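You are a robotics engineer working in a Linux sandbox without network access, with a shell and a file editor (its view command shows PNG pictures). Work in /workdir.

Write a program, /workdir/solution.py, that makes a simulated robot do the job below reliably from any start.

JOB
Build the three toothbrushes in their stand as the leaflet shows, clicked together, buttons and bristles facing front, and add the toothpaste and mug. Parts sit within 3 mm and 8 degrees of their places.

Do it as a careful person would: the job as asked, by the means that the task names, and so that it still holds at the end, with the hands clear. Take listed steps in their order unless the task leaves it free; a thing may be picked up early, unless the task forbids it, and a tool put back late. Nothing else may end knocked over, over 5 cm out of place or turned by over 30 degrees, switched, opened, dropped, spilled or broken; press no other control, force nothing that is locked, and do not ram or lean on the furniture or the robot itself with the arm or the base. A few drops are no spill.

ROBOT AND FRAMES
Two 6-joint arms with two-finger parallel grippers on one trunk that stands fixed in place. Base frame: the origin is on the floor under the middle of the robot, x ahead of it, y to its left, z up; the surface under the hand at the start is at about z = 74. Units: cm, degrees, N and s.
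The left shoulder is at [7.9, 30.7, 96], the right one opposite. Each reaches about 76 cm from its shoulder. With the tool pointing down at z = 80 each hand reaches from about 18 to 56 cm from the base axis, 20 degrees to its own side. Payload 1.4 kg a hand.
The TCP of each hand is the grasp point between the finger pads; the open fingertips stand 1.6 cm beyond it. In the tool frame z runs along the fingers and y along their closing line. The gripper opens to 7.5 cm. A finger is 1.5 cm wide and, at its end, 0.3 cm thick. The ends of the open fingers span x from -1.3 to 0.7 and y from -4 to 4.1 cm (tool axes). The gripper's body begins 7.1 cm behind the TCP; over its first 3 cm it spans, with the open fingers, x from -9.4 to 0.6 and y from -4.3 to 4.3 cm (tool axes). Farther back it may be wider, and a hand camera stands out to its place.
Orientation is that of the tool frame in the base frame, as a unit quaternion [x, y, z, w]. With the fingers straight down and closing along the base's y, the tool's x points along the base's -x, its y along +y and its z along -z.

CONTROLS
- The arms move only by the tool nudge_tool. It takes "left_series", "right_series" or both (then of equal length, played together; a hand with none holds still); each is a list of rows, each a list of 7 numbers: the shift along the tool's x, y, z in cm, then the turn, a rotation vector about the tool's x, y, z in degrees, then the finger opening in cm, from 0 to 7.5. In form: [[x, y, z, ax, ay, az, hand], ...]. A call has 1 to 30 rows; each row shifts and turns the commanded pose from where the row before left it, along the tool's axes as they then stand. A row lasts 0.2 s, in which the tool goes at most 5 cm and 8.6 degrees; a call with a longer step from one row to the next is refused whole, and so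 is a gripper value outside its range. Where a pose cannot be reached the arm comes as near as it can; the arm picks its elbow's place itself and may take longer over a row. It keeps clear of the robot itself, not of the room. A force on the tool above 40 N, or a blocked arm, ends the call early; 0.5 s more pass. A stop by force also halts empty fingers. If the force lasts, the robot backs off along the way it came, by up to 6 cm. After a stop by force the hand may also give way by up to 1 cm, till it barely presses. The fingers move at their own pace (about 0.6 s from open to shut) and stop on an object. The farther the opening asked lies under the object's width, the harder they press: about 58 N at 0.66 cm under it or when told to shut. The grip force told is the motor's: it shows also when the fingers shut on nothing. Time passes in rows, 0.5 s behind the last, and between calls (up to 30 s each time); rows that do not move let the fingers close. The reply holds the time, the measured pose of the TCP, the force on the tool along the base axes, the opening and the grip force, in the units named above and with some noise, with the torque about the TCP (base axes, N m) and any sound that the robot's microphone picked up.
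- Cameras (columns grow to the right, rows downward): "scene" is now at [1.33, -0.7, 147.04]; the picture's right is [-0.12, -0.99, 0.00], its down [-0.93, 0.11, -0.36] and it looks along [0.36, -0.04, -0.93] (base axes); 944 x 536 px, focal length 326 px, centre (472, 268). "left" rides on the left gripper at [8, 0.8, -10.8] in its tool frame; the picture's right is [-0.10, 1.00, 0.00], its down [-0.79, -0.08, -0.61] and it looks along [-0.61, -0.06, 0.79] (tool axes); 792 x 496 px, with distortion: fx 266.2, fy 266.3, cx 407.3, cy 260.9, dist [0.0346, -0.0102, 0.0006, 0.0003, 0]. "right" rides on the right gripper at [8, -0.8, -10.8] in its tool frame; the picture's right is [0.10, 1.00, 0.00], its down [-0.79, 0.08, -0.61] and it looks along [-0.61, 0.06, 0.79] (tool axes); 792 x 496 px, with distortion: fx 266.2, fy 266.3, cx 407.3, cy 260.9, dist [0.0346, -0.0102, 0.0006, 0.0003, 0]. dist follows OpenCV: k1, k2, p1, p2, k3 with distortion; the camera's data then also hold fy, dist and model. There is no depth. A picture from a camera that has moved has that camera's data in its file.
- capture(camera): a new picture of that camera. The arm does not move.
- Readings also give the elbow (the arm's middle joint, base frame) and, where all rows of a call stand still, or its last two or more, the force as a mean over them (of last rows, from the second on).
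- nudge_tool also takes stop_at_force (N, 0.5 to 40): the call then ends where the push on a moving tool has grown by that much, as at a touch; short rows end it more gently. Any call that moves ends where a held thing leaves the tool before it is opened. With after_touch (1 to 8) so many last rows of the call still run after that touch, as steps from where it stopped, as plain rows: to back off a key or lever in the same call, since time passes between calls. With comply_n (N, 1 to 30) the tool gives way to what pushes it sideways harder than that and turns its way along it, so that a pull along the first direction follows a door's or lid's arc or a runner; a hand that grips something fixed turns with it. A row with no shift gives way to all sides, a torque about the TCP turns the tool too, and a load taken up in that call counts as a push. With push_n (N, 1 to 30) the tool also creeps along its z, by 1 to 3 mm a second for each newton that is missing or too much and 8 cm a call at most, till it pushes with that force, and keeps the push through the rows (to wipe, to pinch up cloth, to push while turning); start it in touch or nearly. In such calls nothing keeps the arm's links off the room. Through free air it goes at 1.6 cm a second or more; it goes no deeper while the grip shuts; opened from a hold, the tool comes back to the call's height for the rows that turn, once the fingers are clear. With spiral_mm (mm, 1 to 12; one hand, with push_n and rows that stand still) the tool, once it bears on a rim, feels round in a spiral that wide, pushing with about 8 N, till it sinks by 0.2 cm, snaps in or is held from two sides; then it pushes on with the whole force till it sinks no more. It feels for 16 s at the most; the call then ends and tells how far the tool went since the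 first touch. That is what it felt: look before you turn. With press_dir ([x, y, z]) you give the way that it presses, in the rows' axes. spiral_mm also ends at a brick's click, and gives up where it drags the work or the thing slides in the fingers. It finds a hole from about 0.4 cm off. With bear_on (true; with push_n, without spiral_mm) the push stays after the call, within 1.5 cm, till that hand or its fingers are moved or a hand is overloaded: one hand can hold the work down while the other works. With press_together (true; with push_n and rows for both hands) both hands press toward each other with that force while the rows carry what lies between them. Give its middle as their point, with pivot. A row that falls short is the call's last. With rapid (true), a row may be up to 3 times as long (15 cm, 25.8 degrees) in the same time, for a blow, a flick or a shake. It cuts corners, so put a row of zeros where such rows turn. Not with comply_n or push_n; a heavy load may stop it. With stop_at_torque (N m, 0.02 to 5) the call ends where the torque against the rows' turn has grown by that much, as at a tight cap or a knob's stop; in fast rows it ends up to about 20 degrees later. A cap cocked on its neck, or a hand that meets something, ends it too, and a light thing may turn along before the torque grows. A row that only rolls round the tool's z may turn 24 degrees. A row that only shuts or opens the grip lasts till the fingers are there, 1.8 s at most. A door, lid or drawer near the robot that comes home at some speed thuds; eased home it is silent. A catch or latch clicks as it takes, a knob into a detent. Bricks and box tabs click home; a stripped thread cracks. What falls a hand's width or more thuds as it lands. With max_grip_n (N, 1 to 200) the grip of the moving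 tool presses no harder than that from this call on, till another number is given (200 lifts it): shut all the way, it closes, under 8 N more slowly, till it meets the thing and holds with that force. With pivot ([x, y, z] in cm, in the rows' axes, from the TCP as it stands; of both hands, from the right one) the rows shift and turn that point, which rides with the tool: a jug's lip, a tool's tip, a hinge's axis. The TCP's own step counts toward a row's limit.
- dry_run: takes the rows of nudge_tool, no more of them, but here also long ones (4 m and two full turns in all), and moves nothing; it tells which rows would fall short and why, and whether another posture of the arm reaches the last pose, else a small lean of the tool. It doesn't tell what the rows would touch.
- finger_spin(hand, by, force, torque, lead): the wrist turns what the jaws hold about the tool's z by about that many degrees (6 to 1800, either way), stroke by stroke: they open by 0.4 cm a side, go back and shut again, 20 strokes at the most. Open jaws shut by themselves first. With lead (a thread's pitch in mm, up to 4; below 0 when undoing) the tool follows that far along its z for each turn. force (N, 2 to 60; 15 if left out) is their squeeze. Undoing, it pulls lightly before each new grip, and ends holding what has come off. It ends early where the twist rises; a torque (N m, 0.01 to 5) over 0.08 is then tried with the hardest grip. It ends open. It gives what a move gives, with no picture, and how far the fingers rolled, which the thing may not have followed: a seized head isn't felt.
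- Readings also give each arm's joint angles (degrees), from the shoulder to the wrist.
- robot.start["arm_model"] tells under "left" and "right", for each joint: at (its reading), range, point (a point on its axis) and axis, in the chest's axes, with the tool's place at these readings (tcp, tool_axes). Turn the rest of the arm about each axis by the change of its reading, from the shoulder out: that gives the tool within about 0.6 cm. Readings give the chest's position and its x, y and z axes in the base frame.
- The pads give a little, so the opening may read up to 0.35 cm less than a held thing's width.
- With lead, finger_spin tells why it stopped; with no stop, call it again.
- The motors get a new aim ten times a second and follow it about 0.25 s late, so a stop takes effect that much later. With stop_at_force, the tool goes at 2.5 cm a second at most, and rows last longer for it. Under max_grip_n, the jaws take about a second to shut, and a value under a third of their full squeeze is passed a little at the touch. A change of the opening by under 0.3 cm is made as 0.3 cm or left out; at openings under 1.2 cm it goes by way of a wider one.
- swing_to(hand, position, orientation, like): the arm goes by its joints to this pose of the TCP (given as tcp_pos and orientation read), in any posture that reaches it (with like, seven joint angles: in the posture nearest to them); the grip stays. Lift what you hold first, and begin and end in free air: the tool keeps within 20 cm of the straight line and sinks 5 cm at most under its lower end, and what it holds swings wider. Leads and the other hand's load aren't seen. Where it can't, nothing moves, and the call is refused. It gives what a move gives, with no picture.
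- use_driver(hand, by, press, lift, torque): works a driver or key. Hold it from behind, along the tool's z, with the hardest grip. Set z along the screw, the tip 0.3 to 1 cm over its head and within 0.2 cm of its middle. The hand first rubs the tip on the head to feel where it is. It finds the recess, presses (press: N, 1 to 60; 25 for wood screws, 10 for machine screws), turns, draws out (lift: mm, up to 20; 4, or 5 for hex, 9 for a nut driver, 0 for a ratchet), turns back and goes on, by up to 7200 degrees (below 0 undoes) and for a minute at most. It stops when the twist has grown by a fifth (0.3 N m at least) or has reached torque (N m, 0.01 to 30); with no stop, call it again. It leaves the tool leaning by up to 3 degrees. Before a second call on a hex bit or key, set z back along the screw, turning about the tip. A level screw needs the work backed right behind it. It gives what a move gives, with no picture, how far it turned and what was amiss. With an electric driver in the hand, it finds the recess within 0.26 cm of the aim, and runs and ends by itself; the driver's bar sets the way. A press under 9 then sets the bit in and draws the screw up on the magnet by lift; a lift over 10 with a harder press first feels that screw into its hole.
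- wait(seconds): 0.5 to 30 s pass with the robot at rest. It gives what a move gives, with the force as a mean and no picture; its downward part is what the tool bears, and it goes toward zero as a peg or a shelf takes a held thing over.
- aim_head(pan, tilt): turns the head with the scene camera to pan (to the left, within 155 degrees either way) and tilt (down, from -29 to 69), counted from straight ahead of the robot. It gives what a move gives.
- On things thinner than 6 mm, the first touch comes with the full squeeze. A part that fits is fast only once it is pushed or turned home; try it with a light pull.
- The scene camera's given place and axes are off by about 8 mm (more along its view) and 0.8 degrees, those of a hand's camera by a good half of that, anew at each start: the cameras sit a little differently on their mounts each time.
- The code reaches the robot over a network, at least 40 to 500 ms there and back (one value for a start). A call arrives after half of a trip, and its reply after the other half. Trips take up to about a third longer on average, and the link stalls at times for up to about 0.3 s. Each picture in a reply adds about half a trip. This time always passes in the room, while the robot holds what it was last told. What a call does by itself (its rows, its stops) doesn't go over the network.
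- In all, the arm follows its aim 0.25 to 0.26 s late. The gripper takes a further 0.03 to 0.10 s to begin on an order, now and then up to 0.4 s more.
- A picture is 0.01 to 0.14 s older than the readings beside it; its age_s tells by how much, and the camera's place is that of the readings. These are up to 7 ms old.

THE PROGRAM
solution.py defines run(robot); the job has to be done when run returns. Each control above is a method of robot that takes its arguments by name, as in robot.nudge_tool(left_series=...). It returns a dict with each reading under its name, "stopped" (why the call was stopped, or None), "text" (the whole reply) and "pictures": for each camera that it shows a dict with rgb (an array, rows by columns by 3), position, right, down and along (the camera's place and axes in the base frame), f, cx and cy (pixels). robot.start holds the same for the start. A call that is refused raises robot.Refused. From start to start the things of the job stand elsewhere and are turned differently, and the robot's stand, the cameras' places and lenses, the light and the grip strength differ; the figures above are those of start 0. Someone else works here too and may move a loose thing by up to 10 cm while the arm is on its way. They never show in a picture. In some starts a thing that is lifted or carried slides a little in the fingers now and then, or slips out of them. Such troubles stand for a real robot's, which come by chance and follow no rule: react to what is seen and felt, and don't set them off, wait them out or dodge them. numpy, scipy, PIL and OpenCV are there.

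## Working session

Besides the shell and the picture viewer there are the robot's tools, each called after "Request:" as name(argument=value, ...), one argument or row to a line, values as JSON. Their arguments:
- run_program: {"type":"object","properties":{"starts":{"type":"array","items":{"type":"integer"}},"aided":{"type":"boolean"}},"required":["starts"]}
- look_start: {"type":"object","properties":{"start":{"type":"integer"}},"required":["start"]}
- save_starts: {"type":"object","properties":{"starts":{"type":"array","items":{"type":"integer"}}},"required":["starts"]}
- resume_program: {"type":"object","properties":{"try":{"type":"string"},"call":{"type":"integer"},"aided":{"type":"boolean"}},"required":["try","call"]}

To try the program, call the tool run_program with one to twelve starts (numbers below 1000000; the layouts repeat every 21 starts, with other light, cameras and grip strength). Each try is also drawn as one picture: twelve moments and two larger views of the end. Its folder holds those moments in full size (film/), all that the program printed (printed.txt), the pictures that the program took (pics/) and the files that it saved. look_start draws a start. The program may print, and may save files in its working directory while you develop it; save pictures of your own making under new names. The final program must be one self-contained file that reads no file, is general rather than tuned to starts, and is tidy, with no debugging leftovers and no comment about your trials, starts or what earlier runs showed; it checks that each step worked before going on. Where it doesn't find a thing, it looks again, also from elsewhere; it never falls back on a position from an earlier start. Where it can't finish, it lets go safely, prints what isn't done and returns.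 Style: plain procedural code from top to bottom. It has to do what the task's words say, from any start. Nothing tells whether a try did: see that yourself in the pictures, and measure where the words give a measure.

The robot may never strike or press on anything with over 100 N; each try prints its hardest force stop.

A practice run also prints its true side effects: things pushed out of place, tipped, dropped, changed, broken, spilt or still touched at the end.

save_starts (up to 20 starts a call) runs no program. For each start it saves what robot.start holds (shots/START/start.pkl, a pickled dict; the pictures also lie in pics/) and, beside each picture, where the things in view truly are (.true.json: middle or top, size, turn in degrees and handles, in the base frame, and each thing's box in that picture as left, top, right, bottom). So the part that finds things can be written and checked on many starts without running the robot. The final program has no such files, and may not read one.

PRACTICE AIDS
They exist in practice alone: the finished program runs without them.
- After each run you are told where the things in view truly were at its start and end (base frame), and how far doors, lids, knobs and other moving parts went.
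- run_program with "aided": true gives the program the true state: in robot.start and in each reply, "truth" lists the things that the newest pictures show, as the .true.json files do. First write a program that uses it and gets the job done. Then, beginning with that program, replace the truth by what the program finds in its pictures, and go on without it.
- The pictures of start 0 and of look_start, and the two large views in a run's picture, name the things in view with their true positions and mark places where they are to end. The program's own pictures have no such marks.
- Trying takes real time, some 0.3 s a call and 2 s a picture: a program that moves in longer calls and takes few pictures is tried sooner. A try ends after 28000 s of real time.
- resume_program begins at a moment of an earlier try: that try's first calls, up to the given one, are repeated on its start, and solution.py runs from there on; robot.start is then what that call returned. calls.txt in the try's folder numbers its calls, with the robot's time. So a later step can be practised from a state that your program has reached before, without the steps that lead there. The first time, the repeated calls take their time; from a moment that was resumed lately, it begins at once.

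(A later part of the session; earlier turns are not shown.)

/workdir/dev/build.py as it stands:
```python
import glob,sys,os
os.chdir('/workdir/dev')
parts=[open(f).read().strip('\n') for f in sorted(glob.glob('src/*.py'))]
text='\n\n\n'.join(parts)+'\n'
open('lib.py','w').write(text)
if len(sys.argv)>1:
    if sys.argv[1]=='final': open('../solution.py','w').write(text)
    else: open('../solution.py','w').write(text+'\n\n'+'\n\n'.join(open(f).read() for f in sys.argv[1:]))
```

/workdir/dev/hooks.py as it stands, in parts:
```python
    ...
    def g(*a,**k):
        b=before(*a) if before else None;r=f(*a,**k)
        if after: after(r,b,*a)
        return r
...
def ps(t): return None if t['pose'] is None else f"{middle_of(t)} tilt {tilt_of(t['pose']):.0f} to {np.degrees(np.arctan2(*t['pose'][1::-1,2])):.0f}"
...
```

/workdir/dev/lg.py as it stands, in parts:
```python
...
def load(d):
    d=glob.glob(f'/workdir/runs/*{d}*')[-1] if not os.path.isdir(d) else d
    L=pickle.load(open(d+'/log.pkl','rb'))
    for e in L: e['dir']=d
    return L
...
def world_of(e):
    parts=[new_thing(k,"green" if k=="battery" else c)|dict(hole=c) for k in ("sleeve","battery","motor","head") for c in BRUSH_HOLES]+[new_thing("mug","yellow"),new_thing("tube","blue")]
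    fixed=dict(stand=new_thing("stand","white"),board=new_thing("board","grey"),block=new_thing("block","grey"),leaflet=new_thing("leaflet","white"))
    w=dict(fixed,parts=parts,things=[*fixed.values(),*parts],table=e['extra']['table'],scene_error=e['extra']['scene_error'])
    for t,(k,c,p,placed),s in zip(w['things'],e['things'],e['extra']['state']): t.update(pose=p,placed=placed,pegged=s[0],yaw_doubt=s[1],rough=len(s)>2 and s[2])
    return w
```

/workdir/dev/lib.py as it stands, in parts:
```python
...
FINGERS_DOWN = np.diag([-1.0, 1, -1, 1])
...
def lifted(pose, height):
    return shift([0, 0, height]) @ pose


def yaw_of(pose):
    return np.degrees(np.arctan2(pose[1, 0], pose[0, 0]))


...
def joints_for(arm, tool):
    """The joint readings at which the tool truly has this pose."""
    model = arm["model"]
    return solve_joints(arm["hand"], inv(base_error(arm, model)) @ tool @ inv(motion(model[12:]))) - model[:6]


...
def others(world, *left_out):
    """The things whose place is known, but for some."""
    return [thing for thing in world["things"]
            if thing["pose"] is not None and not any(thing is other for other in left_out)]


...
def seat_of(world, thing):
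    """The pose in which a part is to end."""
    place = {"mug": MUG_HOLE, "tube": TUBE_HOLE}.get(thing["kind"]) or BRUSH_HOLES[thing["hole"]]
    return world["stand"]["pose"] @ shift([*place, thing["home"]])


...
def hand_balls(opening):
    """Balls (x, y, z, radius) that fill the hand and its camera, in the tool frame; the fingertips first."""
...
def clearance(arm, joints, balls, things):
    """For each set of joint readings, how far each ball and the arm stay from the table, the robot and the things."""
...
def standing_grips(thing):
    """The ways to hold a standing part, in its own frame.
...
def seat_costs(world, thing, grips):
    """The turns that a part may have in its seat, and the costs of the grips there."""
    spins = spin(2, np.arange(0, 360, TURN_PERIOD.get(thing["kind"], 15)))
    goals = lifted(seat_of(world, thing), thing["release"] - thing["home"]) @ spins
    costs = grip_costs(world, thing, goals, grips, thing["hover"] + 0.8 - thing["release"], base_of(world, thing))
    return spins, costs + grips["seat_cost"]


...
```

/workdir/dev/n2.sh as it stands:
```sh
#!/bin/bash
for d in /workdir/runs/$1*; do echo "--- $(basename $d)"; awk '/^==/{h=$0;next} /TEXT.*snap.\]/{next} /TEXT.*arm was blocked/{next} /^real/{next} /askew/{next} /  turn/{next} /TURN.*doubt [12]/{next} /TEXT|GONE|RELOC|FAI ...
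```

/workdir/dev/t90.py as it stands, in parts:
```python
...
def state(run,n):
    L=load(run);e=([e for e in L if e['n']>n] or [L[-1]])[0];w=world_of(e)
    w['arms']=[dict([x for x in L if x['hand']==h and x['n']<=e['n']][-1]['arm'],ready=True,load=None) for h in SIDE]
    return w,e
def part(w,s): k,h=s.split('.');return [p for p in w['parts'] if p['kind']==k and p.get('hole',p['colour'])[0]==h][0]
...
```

```bash
cd /workdir/dev; for s in 141 143 146 151; do ./n2.sh 042_start$s 170 50; done; grep -n "tube" ../runs/042_start151/notes.txt | cut -c1-170
```

```text
--- 042_start141
  INSPECT 41 mug.y True [54.75 21.28 78.25] tilt 0 to 0 |true [-0.07  0.04 -0.05] z74.0 t0
--- 042_start143
  INSPECT 39 mug.y True [66.52 25.57 78.25] tilt 0 to 0 |true [-0.12 -0.17 -0.05] z74.0 t0
== battery.p left head -8 pitch 54 cost 3.3   call 131
  NOT HOME 151
  INSPECT 157 battery.p False None 
  STALL battery.p 1
  SEARCH battery.p
--- 042_start146
  INSPECT 39 mug.y True [52.92 18.64 78.25] tilt 0 to 0 |true [-0.15 -0.02 -0.05] z74.0 t0
== battery.o right head -42 pitch 20 cost 0.3   call 145
  EARLY tube.b
== head.p right head -24 pitch 37 cost 1.0   call 262
  ROUTE 271 3.5 top 20.5 gaps [0.3 0.3 1.7]
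--- 042_start151
  INSPECT 40 sleeve.p True [54.38 -0.81 76.4 ] tilt 0 to 0 |true [ 0.09 -0.01  0.  ] z74.0 t0
  INSPECT 45 mug.y True [48.93 23.05 78.25] tilt 0 to 0 |true [-0.1  -0.12 -0.05] z74.0 t0
== sleeve.t right head 73 pitch 10 cost 0.6   call 46
  ROUTE 47 3.5 top 28.1 gaps [5.54 0.18 0.18]
  GONE 57 head.o
== tube.b left head 48 pitch 30 cost 0.8   call 395
  CANNOT SEAT
  PUT ASIDE
  ROUTE 410 3.5 top 18.4 gaps [0.21 0.21 1.08]
  STALL tube.b 1
== tube.b left head -45 pitch 30 cost 4.4   call 439
  CANNOT SEAT
  PUT ASIDE
  STALL tube.b 2
== tube.b left head -45 pitch 20 cost 7.3   call 464
  GONE 472 head.p
  CANNOT SEAT
  PUT ASIDE
  STALL tube.b 3
== tube.b left head -45 pitch 30 cost 9.7   call 487
  CANNOT SEAT
  PUT ASIDE
  STALL tube.b 4
  GONE 514 head.o
  GONE 515 head.o
  RELOCATE 515 head.o True [54.81 -3.79 77.75] tilt 0 to -99 |true [-8.4   0.97 13.35] z87.3 t0 y103
  INSPECT 522 head.o False None 
  STALL head.o 1
  SEARCH head.o
  RELOCATE 526 head.o True [58.01 -3.63 74.7 ] tilt 90 to 20 |true [-11.61   0.84  16.4 ] z87.3 t0 y-17
  INSPECT 535 head.o False None 
  STALL head.o 2
  SEARCH head.o
  RELOCATE 539 head.o True [54.82 -3.84 77.75] tilt 0 to -96 |true [-8.42  1.03 13.35] z87.3 t0 y97
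  INSPECT 547 head.o False None 
  STALL head.o 3
  SEARCH head.o
  RELOCATE 551 head.o True [58.01 -3.63 74.7 ] tilt 90 to 20 |true [-11.61   0.84  16.4 ] z87.3 t0 y-17
  INSPECT 560 head.o True [48.53 -8.56 81.23] tilt 0 to 0 |true [-1.97 -0.52  9.87] z87.3 t0 y-179
  STALL head.o 4
107:  turn 185 tube.b off -42.9 doubt 1.7 |true [-0.29 -0.14  0.  ] z74.0 t0 y-0
108:  TURN 185 tube.b doubt 1.7 |true [-0.29 -0.14  0.  ] z74.0 t0 y-0
240:== tube.b left head 48 pitch 30 cost 0.8   call 395
256:  STALL tube.b 1
273:== tube.b left head -45 pitch 30 cost 4.4   call 439
292:  STALL tube.b 2
293:== tube.b left head -45 pitch 20 cost 7.3   call 464
309:  STALL tube.b 3
310:== tube.b left head -45 pitch 30 cost 9.7   call 487
329:  STALL tube.b 4
378:FINAL tube.b False |true [-14.5  -3.3  -0.8] z74.0 t0 y43
```

```bash
cd /workdir/dev; sed -n 240,345p ../runs/042_start151/notes.txt | cut -c1-200; for s in 141 143 146; do echo; echo $s; awk '/^== tube/{p=1} /^== [^t]/{p=0} p' ../runs/042_start$s/notes.txt | cut -c1-200; done
```

```text
== tube.b left head 48 pitch 30 cost 0.8   call 395
  see 398 True 0.87 0.89 0.89 [-0.08  0.02 -0.01 -1.04] |true [-0.23 -0.18  0.01] z74.0 t0 y1
  see 400 True 0.88 0.85 0.85 [-0.07  0.03 -0.03  0.37] |true [-0.17 -0.21  0.04] z74.0 t0 y1
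  grip 401 1.08 18.2
  load 403 w 1.08 0.94 foot [-0.08  0.17 -0.06] rot [1.18 0.19 0.53] |true [-0.19 -0.12 -0.01] z76.0 t2 y1
  route 404 3.5 top 26.1 gaps [1.19 1.18 1.18]
  load 408 w 1.08 0.69 0.84 0.81 0.82 0.21 0.74 0.73 0.41 0.60 0.28 0.53 foot [ 0.4  -0.03 -0.43] rot [-0.23 -3.69  1.32] |true [-0.19  0.04  0.37] z79.1 t1 y-1
  seat 1.00 base [ 0.18 -0.06] foot [-0.6   0.3   1.92]
  load 410 w 1.08 0.81 0.82 0.81 0.83 0.51 0.72 0.64 0.35 0.64 0.31 0.64 foot [ 0.01 -0.01 -0.  ] rot [-0.05 -0.15  1.26] |true [-0.15 -0.09  0.37] z78.2 t3 y-2
  seat 0.99 base [ 0.16 -0.03] foot [-0.26 -0.03  1.12]
  CANNOT SEAT
  PUT ASIDE
  ROUTE 410 3.5 top 18.4 gaps [0.21 0.21 1.08]
  load 413 w 1.08 0.76 0.91 0.89 0.89 0.79 0.84 0.69 0.28 0.55 0.25 0.57 foot [-0.25  0.03  0.41] rot [ 0.1   2.53 -1.14] |true [-0.04 -0.14 -0.05] z76.3 t3 y-0
  SINK 415 short [ 0.11 -0.11  0.22]
  END False placed False
  STALL tube.b 1
== mug.y left head -15 pitch 20 cost 0.0   call 418
  see 420 True 0.77 0.77 0.76 [ 0.03  0.04  0.01 -0.  ] |true [-0.19 -0.14 -0.06] z74.0 t0
  see 422 True 0.74 0.74 0.74 [-0.05 -0.03 -0.01  0.  ] |true [-0.14 -0.11 -0.05] z74.0 t0
  grip 423 5.5 21.6
  load 425 w 5.5 0.96 foot [-0.02  0.01 -0.01] rot [ 0.02  0.09 -0.  ] |true [-0.16 -0.19 -0.03] z76.2 t1
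  route 426 3.5 top 13.7 gaps [1.16 0.98 0.98]
  load 429 w 5.5 0.94 foot [-0.   -0.01  0.01] rot [-0.06 -0.02  0.  ] |true [-0.12 -0.13 -0.02] z78.7 t0
  seat 0.96 base [0.13 0.05] foot [-0.02  0.23  2.05]
  load 431 w 5.5 0.96 foot [0.   0.01 0.  ] rot [ 0.06 -0.01 -0.  ] |true [-0.1  -0.04 -0.08] z77.3 t1
  seat 0.97 base [0.11 0.  ] foot [0.03 0.02 0.69]
  SINK 433 1.5 aim [-0.    0.08 -0.37] from [-0.01  0.07  0.75] end [-0.22  0.07 -0.88] 
  SINK 434 1.5 aim [-0.    0.08 -1.18] from [-0.22  0.07 -0.88] end [-0.23  0.08 -1.64] 
  SINK 435 0.5 aim [-0.08  0.08 -2.17] from [-0.23  0.08 -1.64] end [-0.14  0.04 -2.04] 
  see 438 True 0.81 0.82 0.83 [0.02 0.03 0.01 0.  ] |true [-0.07  0.   -0.06] z74.8 t0
  home 438
  END True placed True
== tube.b left head -45 pitch 30 cost 4.4   call 439
  see 441 True 0.89 0.89 0.89 [ 0.05  0.05  0.06 -0.98] |true [-0.19 -0.16 -0.06] z74.0 t0 y1
  see 443 True 0.90 0.89 0.88 [-0.06 -0.04 -0.03 -0.76] |true [-0.12 -0.12 -0.03] z74.0 t0 y1
  grip 444 1.08 16.9
  load 446 w 1.08 0.91 foot [ 0.03 -0.12 -0.01] rot [-0.59 -0.13  0.76] |true [-0.15 -0.15 -0.04] z76.2 t1 y-0
  route 447 3.5 top 19.0 gaps [1.42 1.18 1.18]
  load 450 w 1.08 0.76 0.84 0.83 0.81 0.27 0.61 0.72 0.45 0.64 0.49 0.62 foot [-0.16 -0.02 -0.1 ] rot [-0.12  0.45  0.99] |true [-0.1  -0.05  0.1 ] z78.9 t0 y-1
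  seat 0.99 base [ 0.14 -0.12] foot [0.2  0.25 1.99]
  load 452 w 1.08 0.81 0.86 0.83 0.83 0.21 0.61 0.80 0.38 0.60 0.55 0.59 foot [ 0.02 -0.01 -0.02] rot [-0.08 -0.12  0.63] |true [-0.17 -0.03  0.09] z77.9 t1 y-1
  seat 0.99 base [ 0.16 -0.07] foot [-0.25 -0.01  0.99]
  SINK 454 aim [ 0.13  0.16 -0.99] from [0.07 0.15 0.71] end [ 0.55  0.38 -0.29] 
  load 456 w 1.08 0.67 0.48 0.78 0.78 0.41 0.56 0.81 0.31 0.58 0.46 0.64 foot [ 0.33 -0.09 -0.11] rot [-0.57 -2.91 -0.11] |true [-0.15  0.02  0.19] z78.7 t2 y-1
  seat 0.99 base [ 0.13 -0.14] foot [-0.94  0.02  1.7 ]
  CANNOT SEAT
  PUT ASIDE
  route 456 3.5 top 18.9 gaps [0.81 0.81 1.08]
  load 459 w 1.08 0.79 0.94 0.91 0.91 0.83 0.79 0.91 0.32 0.61 0.29 0.62 foot [-0.21  0.01  0.32] rot [ 0.09  1.95 -0.03] |true [-0.08 -0.19 -0.07] z76.3 t2 y-1
  SINK 461 short [ 0.07 -0.21  0.21]
  END False placed False
  STALL tube.b 2
== tube.b left head -45 pitch 20 cost 7.3   call 464
  see 466 True 0.83 0.82 0.83 [ 0.03 -0.09 -0.   -0.82] |true [-0.07 -0.16  0.  ] z74.0 t0 y-1
  see 468 True 0.87 0.87 0.88 [-0.02  0.01  0.   -1.71] |true [-0.08 -0.16 -0.  ] z74.0 t0 y1
  grip 469 1.15 14.4
  load 471 w 1.15 0.93 foot [-0.04  0.11 -0.  ] rot [0.78 0.18 0.34] |true [-0.16 -0.09 -0.04] z76.2 t1 y1
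  GONE 472 head.p
  route 472 3.5 top 27.6 gaps [1.32 1.21 5.25]
  route 475 3.5 top 27.4 gaps [5.32 1.17 1.17]
  load 479 w 1.15 0.69 0.79 0.76 0.75 0.46 0.45 0.65 0.53 0.60 0.51 0.62 foot [ 0.04 -0.   -0.04] rot [ 0.06 -0.33  0.05] |true [-0.17  0.04  0.13] z79.0 t1 y1
  seat 1.00 base [0.16 0.  ] foot [-0.08  0.07  2.21]
  CANNOT SEAT
  PUT ASIDE
  route 479 3.5 top 19.1 gaps [1.24 1.08 1.08]
  load 482 w 1.09 0.93 foot [ 0.02  0.01 -0.  ] rot [ 0.04 -0.02  1.09] |true [-0.03 -0.07  0.02] z76.2 t0 y-1
  SINK 484 short [-0.04 -0.11  0.14]
  END False placed False
  STALL tube.b 3
== tube.b left head -45 pitch 30 cost 9.7   call 487
  see 489 True 0.87 0.86 0.86 [ 0.04 -0.05  0.06 -0.93] |true [-0.15 -0.14 -0.06] z74.0 t0 y0
  see 491 True 0.91 0.91 0.91 [-0.05 -0.02 -0.   -0.75] |true [-0.1  -0.12 -0.06] z74.0 t0 y1
  grip 492 1.06 18.3
  load 494 w 1.06 0.93 foot [ 0.03  0.06 -0.02] rot [ 0.54 -0.18  0.71] |true [-0.16 -0.04 -0.03] z76.3 t1 y1
  route 495 3.5 top 19.0 gaps [1.52 1.18 1.18]
  load 498 w 1.06 0.76 0.86 0.86 0.83 0.25 0.78 0.69 0.31 0.62 0.38 0.55 foot [-0.18 -0.   -0.08] rot [-0.1   0.56  0.53] |true [-0.15 -0.03  0.03] z78.8 t0 y0
  seat 1.00 base [ 0.17 -0.09] foot [0.29 0.35 1.96]
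  load 500 w 1.06 0.80 0.85 0.85 0.81 0.26 0.50 0.78 0.59 0.64 0.59 0.57 foot [ 0.01 -0.   -0.01] rot [-0.04 -0.08  0.35] |true [-0.07 -0.03  0.05] z77.9 t1 y-0
  seat 1.00 base [ 0.12 -0.15] foot [-0.16 -0.07  1.03]
  SINK 502 aim [ 0.17  0.14 -0.98] from [0.22 0.22 1.03] end [ 0.62  0.44 -0.23] 
  load 504 w 1.06 0.67 0.41 0.85 0.32 0.21 0.51 0.75 0.31 0.53 0.41 0.56 foot [ 0.45 -0.1  -0.35] rot [-0.6  -3.48  1.63] |true [-0.1  -0.01  0.47] z79.0 t1 y-2
  seat 1.00 base [ 0.14 -0.05] foot [-1.14 -0.27  1.77]
  CANNOT SEAT
  PUT ASIDE
  route 504 3.5 top 19.1 gaps [0.82 0.82 1.08]
  load 507 w 1.06 0.79 0.86 0.89 0.83 0.82 0.77 0.72 0.36 0.58 0.32 0.50 foot [-0.02 -0.    0.08] rot [-0.07  0.22  0.45] |true [-0.18 -0.23  0.42] z76.4 t3 y-3
  SINK 509 short [-0.02  0.01 -0.08]
  END False placed False
  STALL tube.b 4
  GONE 514 head.o
  GONE 515 head.o
  RELOCATE 515 head.o True [54.81 -3.79 77.75] tilt 0 to -99 |true [-8.4   0.97 13.35] z87.3 t0 y103
  route 518 3.5 top 28.3 gaps [5.65 0.87 0.87]
  INSPECT 522 head.o False None 
  STALL head.o 1
  SEARCH head.o
  route 523 3.5 top 28.1 gaps [0.98 0.98 5.47]
  RELOCATE 526 head.o True [58.01 -3.63 74.7 ] tilt 90 to 20 |true [-11.61   0.84  16.4 ] z87.3 t0 y-17
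  route 532 3.5 top 28.1 gaps [5.71 0.72 0.72]
  INSPECT 535 head.o False None 
  STALL head.o 2
  SEARCH head.o
  route 536 3.5 top 28.1 gaps [0.84 0.84 5.47]
  RELOCATE 539 head.o True [54.82 -3.84 77.75] tilt 0 to -96 |true [-8.42  1.03 13.35] z87.3 t0 y97
  route 543 3.5 top 28.3 gaps [5.73 0.87 0.87]

141
== tube.b left head -27 pitch 20 cost 7.0  relay [32.  6.] tilt 0 call 364
  see 369 True 0.87 0.87 0.87 [0.14 0.1  0.   0.02] |true [-0.15 -0.05 -0.  ] z74.0 t0 y0
  see 371 True 0.88 0.89 0.88 [-0.   -0.02  0.01  0.01] |true [-0.14 -0.02 -0.01] z74.0 t0 y0
  grip 372 1.27 14.7
  load 374 w 1.27 0.94 foot [ 0.07 -0.    0.03] rot [ 0.11 -0.26  0.43] |true [-0.18 -0.08 -0.03] z76.3 t1 y-1
  route 375 3.5 top 20.4 gaps [1.41 1.08 1.08]
  load 378 w 1.27 0.93 foot [ 0.01 -0.    0.01] rot [ 0.09 -0.01  0.34] |true [-0.05  0.27  0.18] z76.0 t0 y-1
  SINK 380 short [ 0.17 -0.03  0.13]
  END True placed False
== tube.b right head 90 pitch 30 cost 0.6   call 383
  route 383 3.5 top 27.6 gaps [0.82 0.82 4.93]
  see 389 True 0.84 0.83 0.84 [-0.23  0.21  0.    0.27] |true [-0.05 -0.17 -0.  ] z74.0 t0 y-1
  see 391 True 0.81 0.81 0.81 [-0.01 -0.02  0.    1.78] |true [-0.04 -0.15 -0.  ] z74.0 t0 y-3
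  grip 392 1.12 16.8
  load 394 w 1.12 0.78 0.84 0.79 0.81 0.78 0.78 0.81 0.32 0.53 0.38 0.52 foot [0.11 0.04 0.01] rot [ 0.17 -0.5   0.12] |true [-0.02 -0.07  0.01] z76.1 t2 y-3
  route 395 3.5 top 17.8 gaps [1.27 1.18 1.18]
  load 398 w 1.12 0.76 0.76 0.77 0.77 0.73 0.34 0.80 0.34 0.57 0.41 0.59 foot [-0.01  0.    0.02] rot [ 0.03  0.16 -0.01] |true [-0.08 -0.16 -0.05] z79.2 t0 y-4
  seat 1.00 base [0.09 0.18] foot [-0.01  0.1   2.42]
  load 400 w 1.12 0.80 0.81 0.80 0.80 0.80 0.37 0.81 0.41 0.69 0.38 0.67 foot [-0.   -0.01  0.01] rot [0.02 0.06 0.18] |true [ 0.02 -0.31 -0.14] z77.3 t1 y-4
  seat 1.00 base [-0.    0.36] foot [0.14 0.02 0.6 ]
  SINK 402 aim [ 0.33 -0.03 -0.96] from [0.39 0.01 0.86] end [ 0.21 -0.   -1.1 ] 
  SINK 403 0.5 aim [ 0.29 -0.02 -2.06] from [ 0.21 -0.   -1.1 ] end [ 0.3  -0.12 -1.92] 
  see 406 True 0.77 0.59 0.59 [ 0.01  0.05 -0.07 -1.22] |true [-0.01 -0.05  0.07] z74.8 t0 y-2
  home 406
  END True placed True

143
== tube.b left head 11 pitch 62 cost 19.3   call 458
  see 460 True 0.92 0.94 0.76 [ 0.01  0.14  0.22 -1.76] |true [ 0.26 -0.22 -0.22] z74.0 t0 y2
  see 462 True 0.90 0.90 0.90 [ 0.02  0.07 -0.01  2.17] |true [ 0.27 -0.28 -0.21] z74.0 t0 y-0
  see 464 True 0.94 0.94 0.93 [ 0.03 -0.1   0.01  0.22] |true [ 0.26 -0.18 -0.22] z74.0 t0 y-1
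  see 466 True 0.94 0.93 0.95 [-0.03  0.12 -0.03 -0.18] |true [ 0.3  -0.29 -0.2 ] z74.0 t0 y-0
  grip 467 4.32 15.6
  load 469 w 4.29 0.91 foot [ 0.08  0.13 -0.01] rot [ 0.54 -0.37 -0.31] |true [ 0.26 -0.3  -0.27] z75.6 t2 y-0
  route 471 3.5 top 19.6 gaps [1.31 1.18 1.18]
  load 474 w 4.29 0.88 0.86 0.83 0.64 0.41 0.85 0.85 0.59 0.74 0.46 0.40 foot [ 0.    0.01 -0.02] rot [ 0.05 -0.05 -0.05] |true [-0.02 -0.26 -0.25] z78.5 t1 y0
  seat 0.84 base [0.29 0.15] foot [-0.32  0.11  1.7 ]
  load 476 w 4.29 0.90 foot [ 0.02 -0.01  0.01] rot [-0.03 -0.12 -0.07] |true [-0.02 -0.03 -0.28] z77.8 t1 y0
  seat 0.93 base [0.21 0.01] foot [ 0.15 -0.3   0.97]
  SINK 478 aim [ 0.24  0.14 -0.72] from [0.21 0.26 1.35] end [1.02 0.26 0.06] 
  load 480 w 4.29 0.89 foot [-0.03 -0.03 -0.01] rot [-0.15  0.09  0.04] |true [ 0.03  0.03 -0.16] z78.5 t0 y0
  seat 0.91 base [ 0.12 -0.03] foot [ 0.24 -0.97  1.63]
  load 482 w 4.29 0.91 foot [-0.06  0.    0.01] rot [ 0.02  0.19 -0.13] |true [ 0.03 -0.11 -0.18] z77.6 t2 y1
  seat 0.93 base [0.22 0.07] foot [-0.14  0.06  0.78]
  SINK 484 aim [ 0.3   0.09 -0.69] from [0.3  0.06 1.11] end [0.91 0.11 0.17] 
  load 486 w 4.29 0.84 0.86 0.84 0.61 0.39 0.83 0.87 0.66 0.81 0.50 0.38 foot [-0.06 -0.   -0.02] rot [-0.    0.25 -0.02] |true [ 0.02 -0.09 -0.16] z78.8 t0 y0
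  seat 0.87 base [0.25 0.02] foot [ 0.17 -0.72  1.94]
  load 488 w 4.29 0.81 0.85 0.84 0.38 0.38 0.83 0.84 0.69 0.77 0.45 0.42 foot [-0.04  0.   -0.01] rot [-0.02  0.1   0.01] |true [ 0.05 -0.08 -0.12] z77.8 t1 y0
  seat 0.93 base [0.15 0.02] foot [ 0.01 -0.31  0.96]
  SINK 490 aim [ 0.33  0.08 -0.71] from [0.32 0.01 1.03] end [ 0.89 -0.    0.09] 
  load 492 w 4.29 0.83 0.82 0.81 0.61 0.38 0.88 0.79 0.67 0.84 0.47 0.33 foot [-0.12 -0.01  0.03] rot [-0.02  0.42  0.09] |true [ 0.09 -0.06 -0.23] z78.9 t1 y0
  seat 0.87 base [ 0.3  -0.15] foot [-0.13 -0.53  2.13]
  load 494 w 4.29 0.76 0.78 0.81 0.58 0.33 0.81 0.78 0.58 0.76 0.45 0.40 foot [ 0.   -0.01 -0.  ] rot [-0.06 -0.02  0.03] |true [ 0.09 -0.11 -0.22] z77.5 t2 y0
  seat 0.91 base [ 0.17 -0.02] foot [-0.02 -0.34  0.62]
  SINK 496 aim [ 0.24  0.01 -0.7 ] from [0.22 0.07 1.09] end [ 0.89 -0.12  0.1 ] 
  load 498 w 4.26 0.84 0.84 0.86 0.64 0.44 0.83 0.86 0.58 0.84 0.54 0.41 foot [-0.1  -0.05 -0.1 ] rot [-0.09  0.26 -0.03] |true [ 0.09 -0.04 -0.23] z78.5 t0 y-5
  seat 0.94 base [ 0.16 -0.01] foot [-0.11 -0.73  1.62]
  load 500 w 4.26 0.86 0.86 0.86 0.64 0.52 0.86 0.87 0.60 0.82 0.52 0.35 foot [ 0.   -0.01 -0.01] rot [-0.04 -0.03 -0.11] |true [ 0.07 -0.16 -0.3 ] z77.9 t1 y-4
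  seat 0.96 base [0.21 0.05] foot [-0.12 -0.18  1.08]
  SINK 502 aim [ 0.28  0.24 -0.69] from [0.23 0.27 1.  ] end [0.97 0.06 0.21] 
  load 504 w 4.26 0.84 0.81 0.82 0.55 0.35 0.80 0.88 0.62 0.80 0.45 0.32 foot [-0.06  0.01 -0.01] rot [ 0.03  0.19 -0.04] |true [ 0.09 -0.12 -0.23] z78.9 t0 y-5
  seat 0.89 base [ 0.27 -0.1 ] foot [ 0.04 -0.7   2.07]
  load 506 w 4.26 0.85 0.87 0.84 0.56 0.46 0.84 0.86 0.54 0.78 0.50 0.38 foot [ 0. -0. -0.] rot [-0.03 -0.04 -0.02] |true [ 0.14 -0.12 -0.21] z77.4 t2 y-4
  seat 0.92 base [ 0.2  -0.04] foot [-0.01 -0.24  0.61]
  SINK 508 aim [ 0.25 -0.13 -0.71] from [ 0.24 -0.13  1.15] end [ 0.75 -0.47  0.13] 
  load 510 w 4.26 0.86 0.87 0.88 0.61 0.42 0.84 0.89 0.60 0.92 0.51 0.43 foot [-0.02  0.    0.01] rot [0.03 0.06 0.  ] |true [ 0.14 -0.14 -0.21] z78.5 t0 y-4
  seat 0.93 base [ 0.24 -0.04] foot [-0.55 -0.66  1.74]
  load 512 w 4.26 0.83 0.83 0.82 0.63 0.38 0.80 0.89 0.59 0.86 0.44 0.41 foot [-0.02  0.    0.02] rot [-0.01  0.05 -0.03] |true [ 0.12 -0.08 -0.28] z77.6 t2 y-5
  seat 0.92 base [0.17 0.03] foot [-0.04 -0.21  0.79]
  SINK 514 aim [ 0.52  0.07 -0.71] from [ 0.46 -0.    1.13] end [ 1.29 -0.38  0.15] 
  load 516 w 4.26 0.85 0.85 0.85 0.37 0.42 0.84 0.89 0.62 0.83 0.53 0.44 foot [-0.08  0.01 -0.  ] rot [0.07 0.27 0.  ] |true [ 0.09 -0.26 -0.31] z78.6 t1 y-4
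  seat 0.79 base [0.3  0.12] foot [-0.57 -0.98  1.78]
  load 518 w 4.26 0.81 0.81 0.82 0.70 0.38 0.79 0.84 0.58 0.84 0.44 0.41 foot [ 0.02 -0.    0.  ] rot [-0.03 -0.04 -0.02] |true [ 0.08 -0.14 -0.26] z77.8 t2 y-4
  seat 0.89 base [0.21 0.02] foot [-0.08 -0.25  1.06]
  SINK 520 aim [ 0.01  0.14 -0.69] from [-0.04  0.19  1.06] end [ 0.11  0.22 -0.6 ] 
  SINK 521 0.5 aim [ 0.05  0.17 -1.79] from [ 0.11  0.22 -0.6 ] end [ 0.17  0.04 -1.74] 
  see 524 True 0.89 0.89 0.87 [-0.21 -0.24 -0.11 -2.51] |true [0.28 0.18 0.11] z74.8 t0 y-1
  home 524
  END True placed True
real 1321 cpu 127
FINAL sleeve.t True |true [-0.07 -0.03  0.  ] z74.8 t0
FINAL sleeve.p True |true [-0.03  0.03  0.  ] z74.8 t0
FINAL sleeve.o True |true [ 0.01 -0.02  0.  ] z74.8 t0
FINAL battery.t True 
FINAL battery.p True 
FINAL battery.o True 
FINAL motor.t True |true [-0.07 -0.03  0.  ] z78.8 t0 y-1
FINAL motor.p True |true [-0.03  0.03  0.  ] z78.8 t0 y-2
FINAL motor.o True |true [ 0.01 -0.02  0.  ] z78.8 t0 y-1
FINAL head.t True |true [ 0.13 -0.13  0.1 ] z87.3 t0 y-1
FINAL head.p True |true [ 0.17 -0.07  0.1 ] z87.3 t0 y-1
FINAL head.o True |true [ 0.21 -0.02  0.1 ] z87.3 t0 y0
FINAL mug.y True |true [ 0.12 -0.19 -0.05] z74.8 t0
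FINAL tube.b True |true [ 0.05 -0.06  0.  ] z74.8 t0 y-4

146
== tube.b left head -1 pitch 50 cost 4.0  relay [38. -6.] tilt 0 call 171
  see 173 True 0.77 0.79 0.80 [ 0.38  0.04 -0.   -0.7 ] |true [-0.13 -0.16  0.  ] z74.0 t0 y2
  see 175 True 0.85 0.82 0.80 [ 0.15  0.08 -0.05 -1.  ] |true [-0.25 -0.25  0.05] z74.0 t0 y3
  grip 176 0.99 16.9
  load 178 w 0.99 0.83 0.86 0.85 0.78 0.51 0.87 0.83 0.45 0.62 0.41 0.43 foot [-0.    0.13 -0.04] rot [ 1.21 -0.07  0.45] |true [-0.32 -0.13 -0.  ] z75.7 t2 y3
  route 179 3.5 top 21.1 gaps [0.98 0.98 1.08]
  load 182 w 0.99 0.88 0.86 0.88 0.91 0.30 0.47 0.86 0.37 0.44 0.40 0.47 foot [ 0.   -0.    0.02] rot [-0.05 -0.06  0.49] |true [-0.4   0.22  0.26] z76.0 t0 y2
  SINK 184 short [-0.06 -0.03 -0.03]
  END True placed False
== tube.b right head -15 pitch 30 cost 1.0   call 332
  see 335 True 0.85 0.85 0.85 [-0.22  0.08  0.    2.53] |true [-0.05 -0.09 -0.  ] z74.0 t0 y-0
  see 337 True 0.89 0.88 0.90 [ 0.05  0.   -0.    1.04] |true [-0.09 -0.09  0.  ] z74.0 t0 y-1
  grip 338 1.01 24.5
  load 340 w 1.01 0.93 foot [ 0.03 -0.08 -0.03] rot [-0.5  -0.2   0.04] |true [-0.17  0.02  0.13] z76.2 t2 y-2
  route 341 3.5 top 19.2 gaps [1.25 1.18 1.18]
  load 345 w 1.01 0.77 0.79 0.80 0.80 0.79 0.34 0.76 0.34 0.61 0.45 0.58 foot [ 0.03 -0.01 -0.02] rot [-0.28 -0.18 -0.53] |true [-0.05 -0.07 -0.02] z78.9 t0 y-1
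  seat 1.00 base [0.05 0.07] foot [-0.05 -0.    2.05]
  load 347 w 1.01 0.85 0.82 0.82 0.78 0.74 0.43 0.82 0.40 0.62 0.40 0.53 foot [-0.    0.01  0.01] rot [ 0.02  0.06 -0.63] |true [ 0.06 -0.12 -0.01] z77.7 t1 y-0
  seat 1.00 base [0.03 0.06] foot [ 0.11 -0.05  0.84]
  SINK 349 aim [ 0.11 -0.04 -0.93] from [ 0.04 -0.08  1.05] end [ 0.05 -0.07 -0.83] 
  SINK 350 0.5 aim [ 0.09 -0.05 -2.03] from [ 0.05 -0.07 -0.83] end [ 0.   -0.11 -1.91] 
  see 353 True 0.83 0.84 0.79 [-0.05  0.03 -0.08 -0.73] |true [ 0.06 -0.11  0.08] z74.8 t0 y1
  home 353
  END True placed True
```

View /workdir/runs/042_start151/film.png

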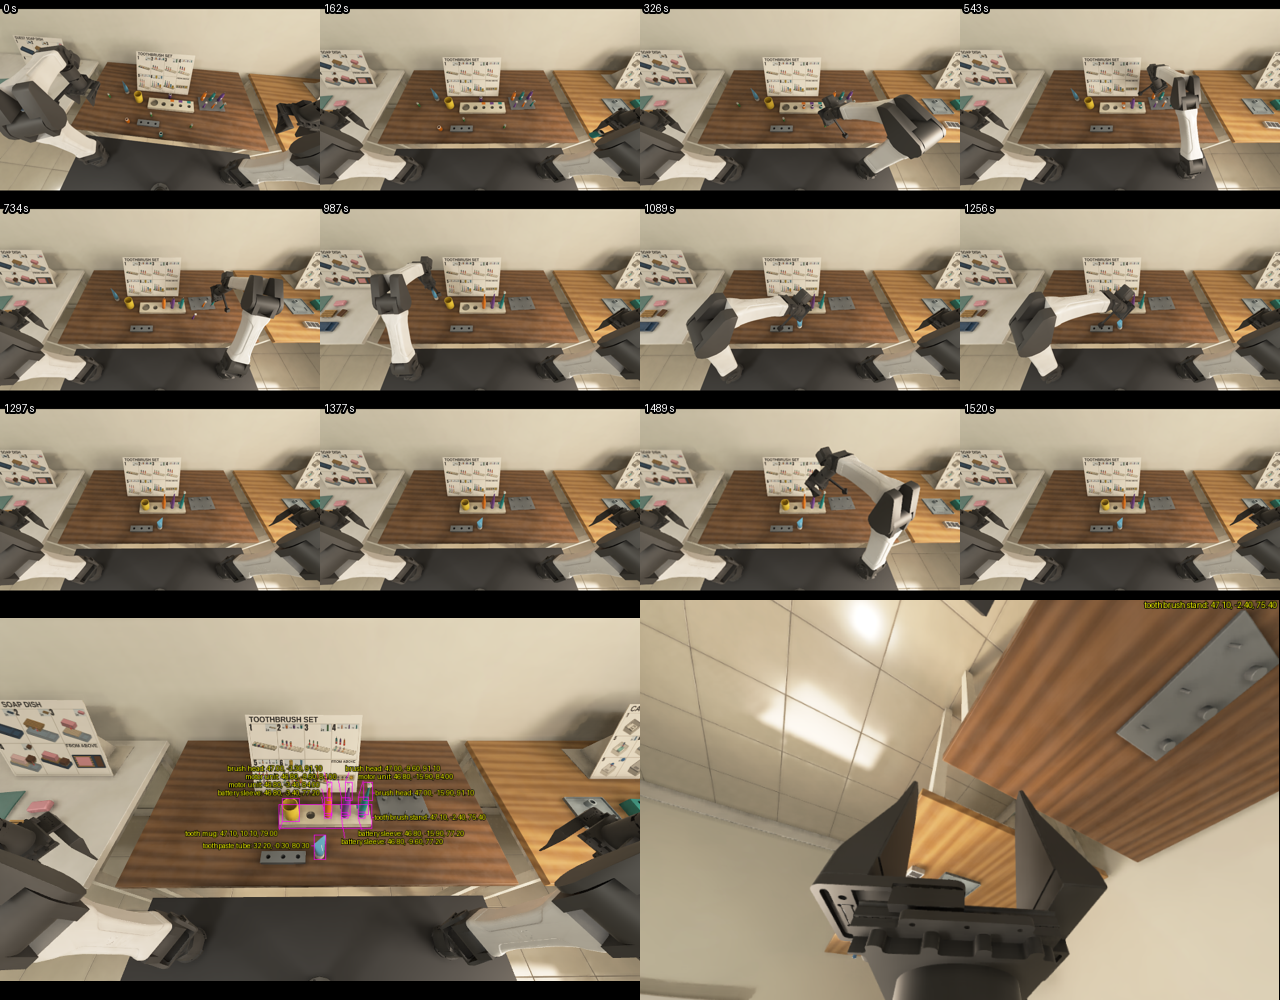

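```bash
cd /workdir/dev; cat lg.py | cut -c1-250; cat > t94.py <<'E'
from t90 import *
np.set_printoptions(precision=2,linewidth=200,suppress=True)
L=load('042_start151')
for e in L:
    if e['n'] in (403,408,410,446,450,452,456,479):
        w=world_of(e);a=dict(e['arm'],load=None);print(e['n'],e.keys() if e['n']==403 else '',a['joints'])
w,e=state('042_start151',438);t=part(w,'tube.b');g=standing_grips(t);goals,put=seat_costs(w,t,g)
for a_i,a in enumerate(w['arms']):
  for gi,S in enumerate(goals):
    for k in range(len(g['tool'])):
        if np.isfinite(put[gi,a_i,k]) and gi==0:
            T=lifted(seat_of(w,t),-.1)@S@g['tool'][k];q=joints_for(a,T[None]);c=clearance(a,q,hand_balls(g['opening'][k]),others(w,t))[0]
            print(a['hand'],round(yaw_of(T@FINGERS_DOWN)),round(np.degrees(np.arcsin(-T[2,0]))),round(put[gi,a_i,k],1),q[0].round(),'gap',c.min().round(2),c.argmin())
print(hand_balls(3.1).shape)
E
python3 t94.py
```

```text
from dv import *
import os
def load(d):
    d=glob.glob(f'/workdir/runs/*{d}*')[-1] if not os.path.isdir(d) else d
    L=pickle.load(open(d+'/log.pkl','rb'))
    for e in L: e['dir']=d
    return L
def view_of(e):
    f=sorted((f for f in glob.glob(e['dir']+'/pics/*.png') if '/000_' not in f),key=lambda f:int(os.path.basename(f).split('_')[0]))[e['k']];rgb=cv2.imread(f)[:,:,::-1]
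    a=e['arm'];v=make_view(dict(e['pic'],rgb=rgb),tool_at(a)@a['mount']);v.update(wood=a['wood'],tool=tool_at(a),hand=e['hand'],robot=[(tool_at(a),hand_shape(a['width']))]);return v
def show(es,cols=6,size=330,pick=lambda e:e['fits'],pad=15):
    sheet([draw(view_of(e),pick(e),pad,size,f"{e['n']} {e['where']} "+' '.join(f"{f['share']:.2f}" for f in pick(e))) for e in es],cols)
def world_of(e):
    parts=[new_thing(k,"green" if k=="battery" else c)|dict(hole=c) for k in ("sleeve","battery","motor","head") for c in BRUSH_HOLES]+[new_thing("mug","yellow"),new_thing("tube","blue")]
    fixed=dict(stand=new_thing("stand","white"),board=new_thing("board","grey"),block=new_thing("block","grey"),leaflet=new_thing("leaflet","white"))
    w=dict(fixed,parts=parts,things=[*fixed.values(),*parts],table=e['extra']['table'],scene_error=e['extra']['scene_error'])
    for t,(k,c,p,placed),s in zip(w['things'],e['things'],e['extra']['state']): t.update(pose=p,placed=placed,pegged=s[0],yaw_doubt=s[1],rough=len(s)>2 and s[2])
    return w
403 dict_keys(['n', 'k', 'where', 'hand', 'pic', 'truth', 'read', 'arm', 'extra', 'load', 'things', 'fits', 'dir']) [ 1.65 41.05 73.84 42.42 19.76 42.51]
408  [-29.07  41.43  65.78  57.04 -28.61 -55.83]
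410  [-30.35  44.03  62.54  59.1  -25.47 -56.46]
446  [-48.99  16.48 111.47  22.14  -0.23   4.68]
450  [-29.28  39.08  70.25  52.96 -26.96 -54.32]
452  [-29.19  40.14  70.8   51.44 -27.79 -55.74]
456  [-29.25  39.59  70.03  52.15 -28.46 -55.78]
479  [-31.72  46.38  56.01  65.41 -19.02 -52.46]
left -89 20 2.6 [-32.  47.  65.  56. -18. -54.] gap 0.45 51
left -89 30 1.2 [-29.  42.  76.  46. -27. -55.] gap 1.51 48
left -89 37 4.0 [-27.  39.  82.  39. -34. -55.] gap 2.42 48
left -89 44 7.2 [-25.  37.  87.  32. -41. -55.] gap 3.39 38
left -89 50 7.8 [-22.  36.  92.  27. -46. -55.] gap 3.12 69
left -89 54 8.2 [-21.  35.  95.  23. -50. -54.] gap 2.94 69
left -89 58 8.6 [-20.  35.  97.  18. -54. -53.] gap 2.47 69
left -89 62 9.1 [-18.  35. 100.  13. -58. -52.] gap 2.11 69
left 1 62 15.3 [-44.  26. 120. -21.  37.  27.] gap 0.34 39
right 1 62 15.4 [ 51.  34. 106. -12. -44. -26.] gap 0.34 39
(73, 4)
```

```bash
cd /workdir/dev; ls ../runs/041_start141/pics | tail -8; cat ../runs/041_start141/pics/$(ls ../runs/041_start141/pics | grep json | tail -1) | head -c 700; cat > ps.py <<'E'
# ps.py RUN from to [cols] [scene] : contact sheet of a try's pictures by call number
import sys,glob,os,cv2,numpy as np,json
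d=glob.glob(f'/workdir/runs/*{sys.argv[1]}*')[-1];a,b=int(sys.argv[2]),int(sys.argv[3]);cols=int(sys.argv[4]) if len(sys.argv)>4 else 6
caps=[int(l.split()[0]) for l in open(d+'/calls.txt') if 'capture' in l]
fs=sorted((f for f in glob.glob(d+'/pics/*.png') if '/000_' not in f),key=lambda f:int(os.path.basename(f).split('_')[0]))
assert len(fs)==len(caps),(len(fs),len(caps))
T=[];W=1560//cols
for n,f in zip(caps,fs):
    if a<=n<=b and ('scene' not in f or len(sys.argv)>5):
        im=cv2.imread(f);im=im[100:400,250:700] if 'scene' in f else im[0:330,160:655]
        im=cv2.resize(im,(W,W*2//3),interpolation=cv2.INTER_AREA);cv2.putText(im,f"{n} {os.path.basename(f).split('_')[1][0]}",(3,14),0,.5,(0,255,255),1);T.append(im)
T+=[T[0]*0]*(-len(T)%cols);cv2.imwrite('/workdir/dev/a.png',np.vstack([np.hstack(T[i:i+cols]) for i in range(0,len(T),cols)]));print(len(T))
E
python3 ps.py 041_start141 380 557 7
```

```text
586_scene.json
586_scene.png
589_left.json
589_left.png
590_scene.json
590_scene.png
593_scene.json
593_scene.png
{"position": [3.22, 0.02, 148.71], "right": [0.0021, -1.0, 0.0], "down": [-0.8189, -0.0017, -0.5739], "along": [0.5739, 0.0012, -0.8189], "f": 382.5, "cx": 472.0, "cy": 268.0, "age_s": 0.05}49
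```

View /workdir/dev/a.png

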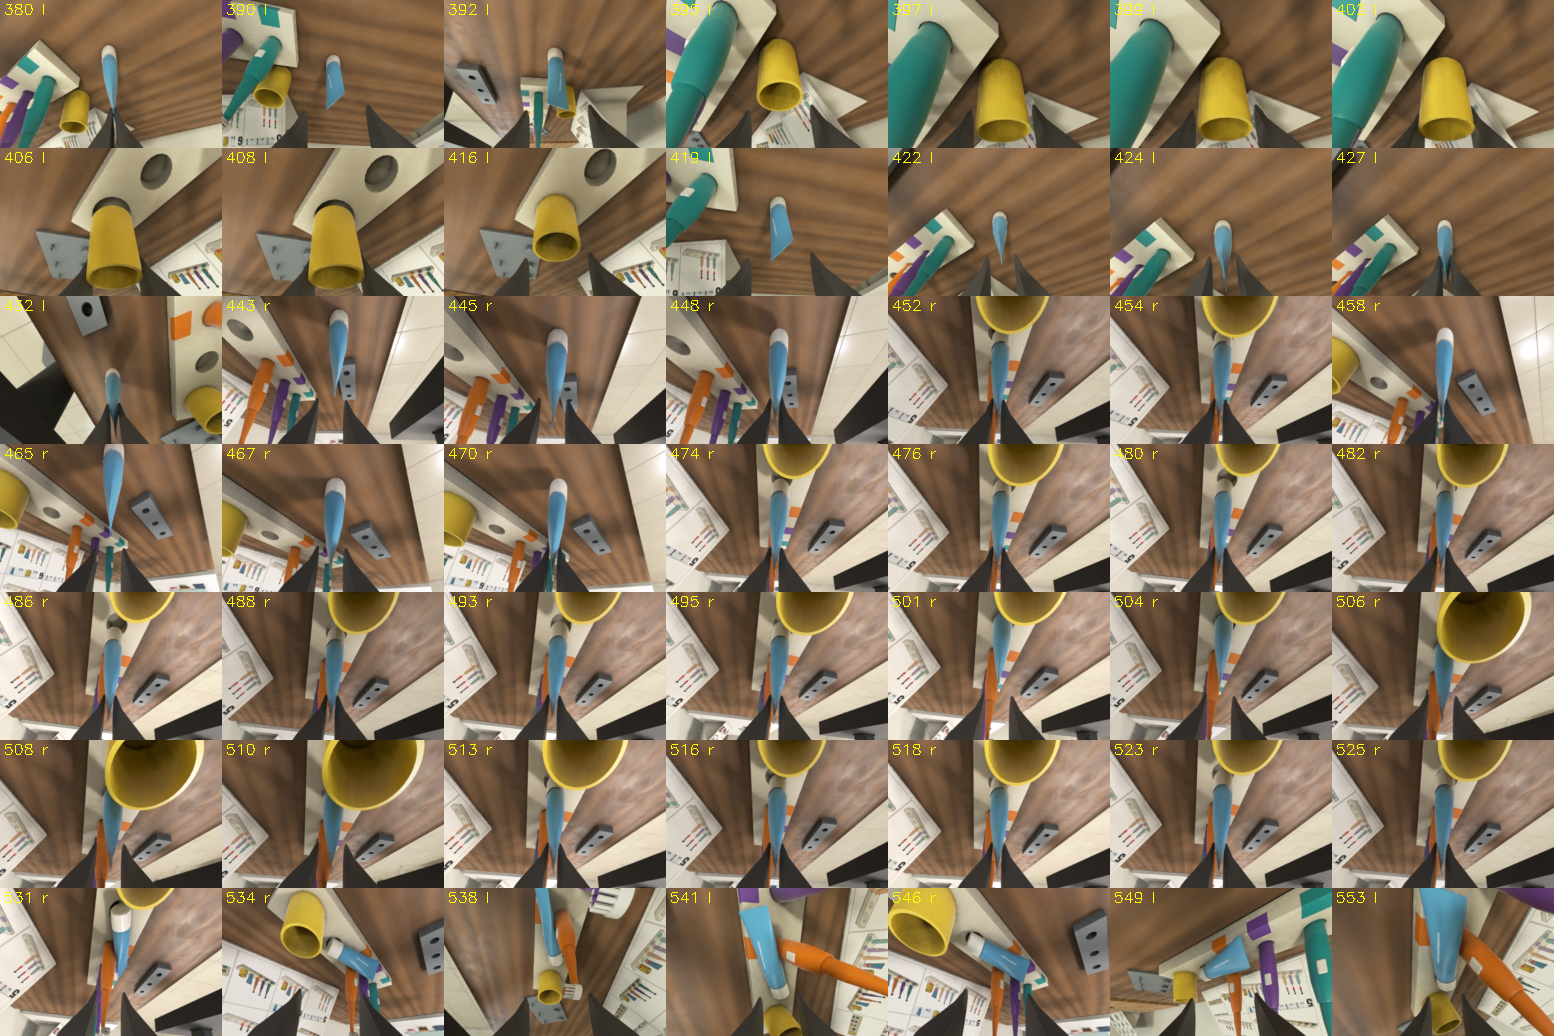

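```bash
cd /workdir/dev; python3 ps.py 041_start146 140 290 7; cp a.png b.png; python3 ps.py 041_start143 450 726 10; cat mkres.py restore.py | cut -c1-250; python3 -c "
from lg import *
L=load('042_start151');e=[e for e in L if e['n']==452][0];print([t for t in e['truth'] if 'tube' in t['name']])"
```

```text
49
90
# mkres.py RUN CALL script.py : solution.py = lib + log + hooks + state of that look + script (defines test(world, arm))
import sys,pickle,base64,subprocess
from lg import *
L=load(sys.argv[1]);n=int(sys.argv[2]);e=[e for e in L if e['n']==n][0]
arms={h:[x for x in L if x['hand']==h and x['n']<=n][-1]['arm'] for h in SIDE}
blob=base64.b64encode(pickle.dumps(dict(e={k:e[k] for k in('hand','load','things','extra')},arms=arms))).decode()
open('_st.py','w').write(f'''
import base64 as _b
ST=_pk.loads(_b.b64decode("{blob}"))
def _go(robot):
    e=ST['e'];robot.start=dict(robot.start,pictures={{h:dict(position=[0,0,0],right=[1,0,0],down=[0,1,0],along=[0,0,1]) for h in SIDE}}) if 'left_joint angles' in robot.start else None
    if robot.start is None: robot.start=dict(robot.r.wait(seconds=0.5),pictures={{h:dict(position=[0,0,0],right=[1,0,0],down=[0,1,0],along=[0,0,1]) for h in SIDE}})
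    w=new_world(robot);w.update(table=e['extra']['table'],scene_error=e['extra']['scene_error'])
    for t,(k,c,p,placed),s in zip(w['things'],e['things'],e['extra']['state']): t.update(pose=p,placed=placed,pegged=s[0],yaw_doubt=s[1],rough=s[2],clicked=placed and k in PEG_ROWS,reachable=True)
    for a in w['arms']:
        q=a['joints'];a.update(ST['arms'][a['hand']],ready=True,joints=q)
        if a['hand']!=e['hand']: a.update(aim=q,adrift=True)
    a=[a for a in w['arms'] if a['hand']==e['hand']][0];CUR[0]=e['extra']['cur']
    if e['load']: a['load']=(w['things'][CUR[0]],e['load'][2])
    test(w,a)
_run=_go;FINAL=False
''')
subprocess.run(['python3','build.py','log.py','hooks.py','_st.py',sys.argv[3]])
# ---- development: restore the state of an earlier try
def restore(robot,d,n):
    L=_pk.load(open(f'/workdir/runs/{d}/log.pkl','rb'));e=[x for x in L if x['n']==n][0]
    world=new_world(robot);world['arms']={}
    for hand in SIDE:
        x=[x for x in L if x['hand']==hand and x['n']<=n][-1]
        arm=dict(dict(lag=np.zeros(6)),**x['arm'],robot=robot,sights=[],load=None)
        if hand!=e['hand']: arm.update(joints=read_joints(hand,robot.start),aim=PARKED[hand])
        world['arms'][hand]=arm
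    for t,(k,c,p,placed) in zip(world['things'],e['things']): t.update(pose=p,placed=placed,pegged=t['pegged'] and not placed)
    world['table']=np.array([[20,-65],[90,65.]])
    arm=world['arms'][e['hand']]
    if 'extra' in e:
        world.update(table=e['extra']['table'],scene_error=e['extra']['scene_error'])
        for t,(p,y) in zip(world['things'],e['extra']['state']): t.update(pegged=p,yaw_doubt=y)
    if e['load']:
        t=[t for t in world['parts'] if (t['kind'],t['colour'])==e['load'][:2] and not t['placed']][0];t['pegged']=False
        arm['load']=(t,e['load'][2])
    robot.n=n
    return world,arm
[{'name': 'toothpaste tube', 'centre': [46.7, 2.7, 84.2], 'size': [4.8, 3.2, 12.6], 'yaw': -91.0, 'tilt': 1, 'foot_top_z': [77.9, 90.6]}]
```

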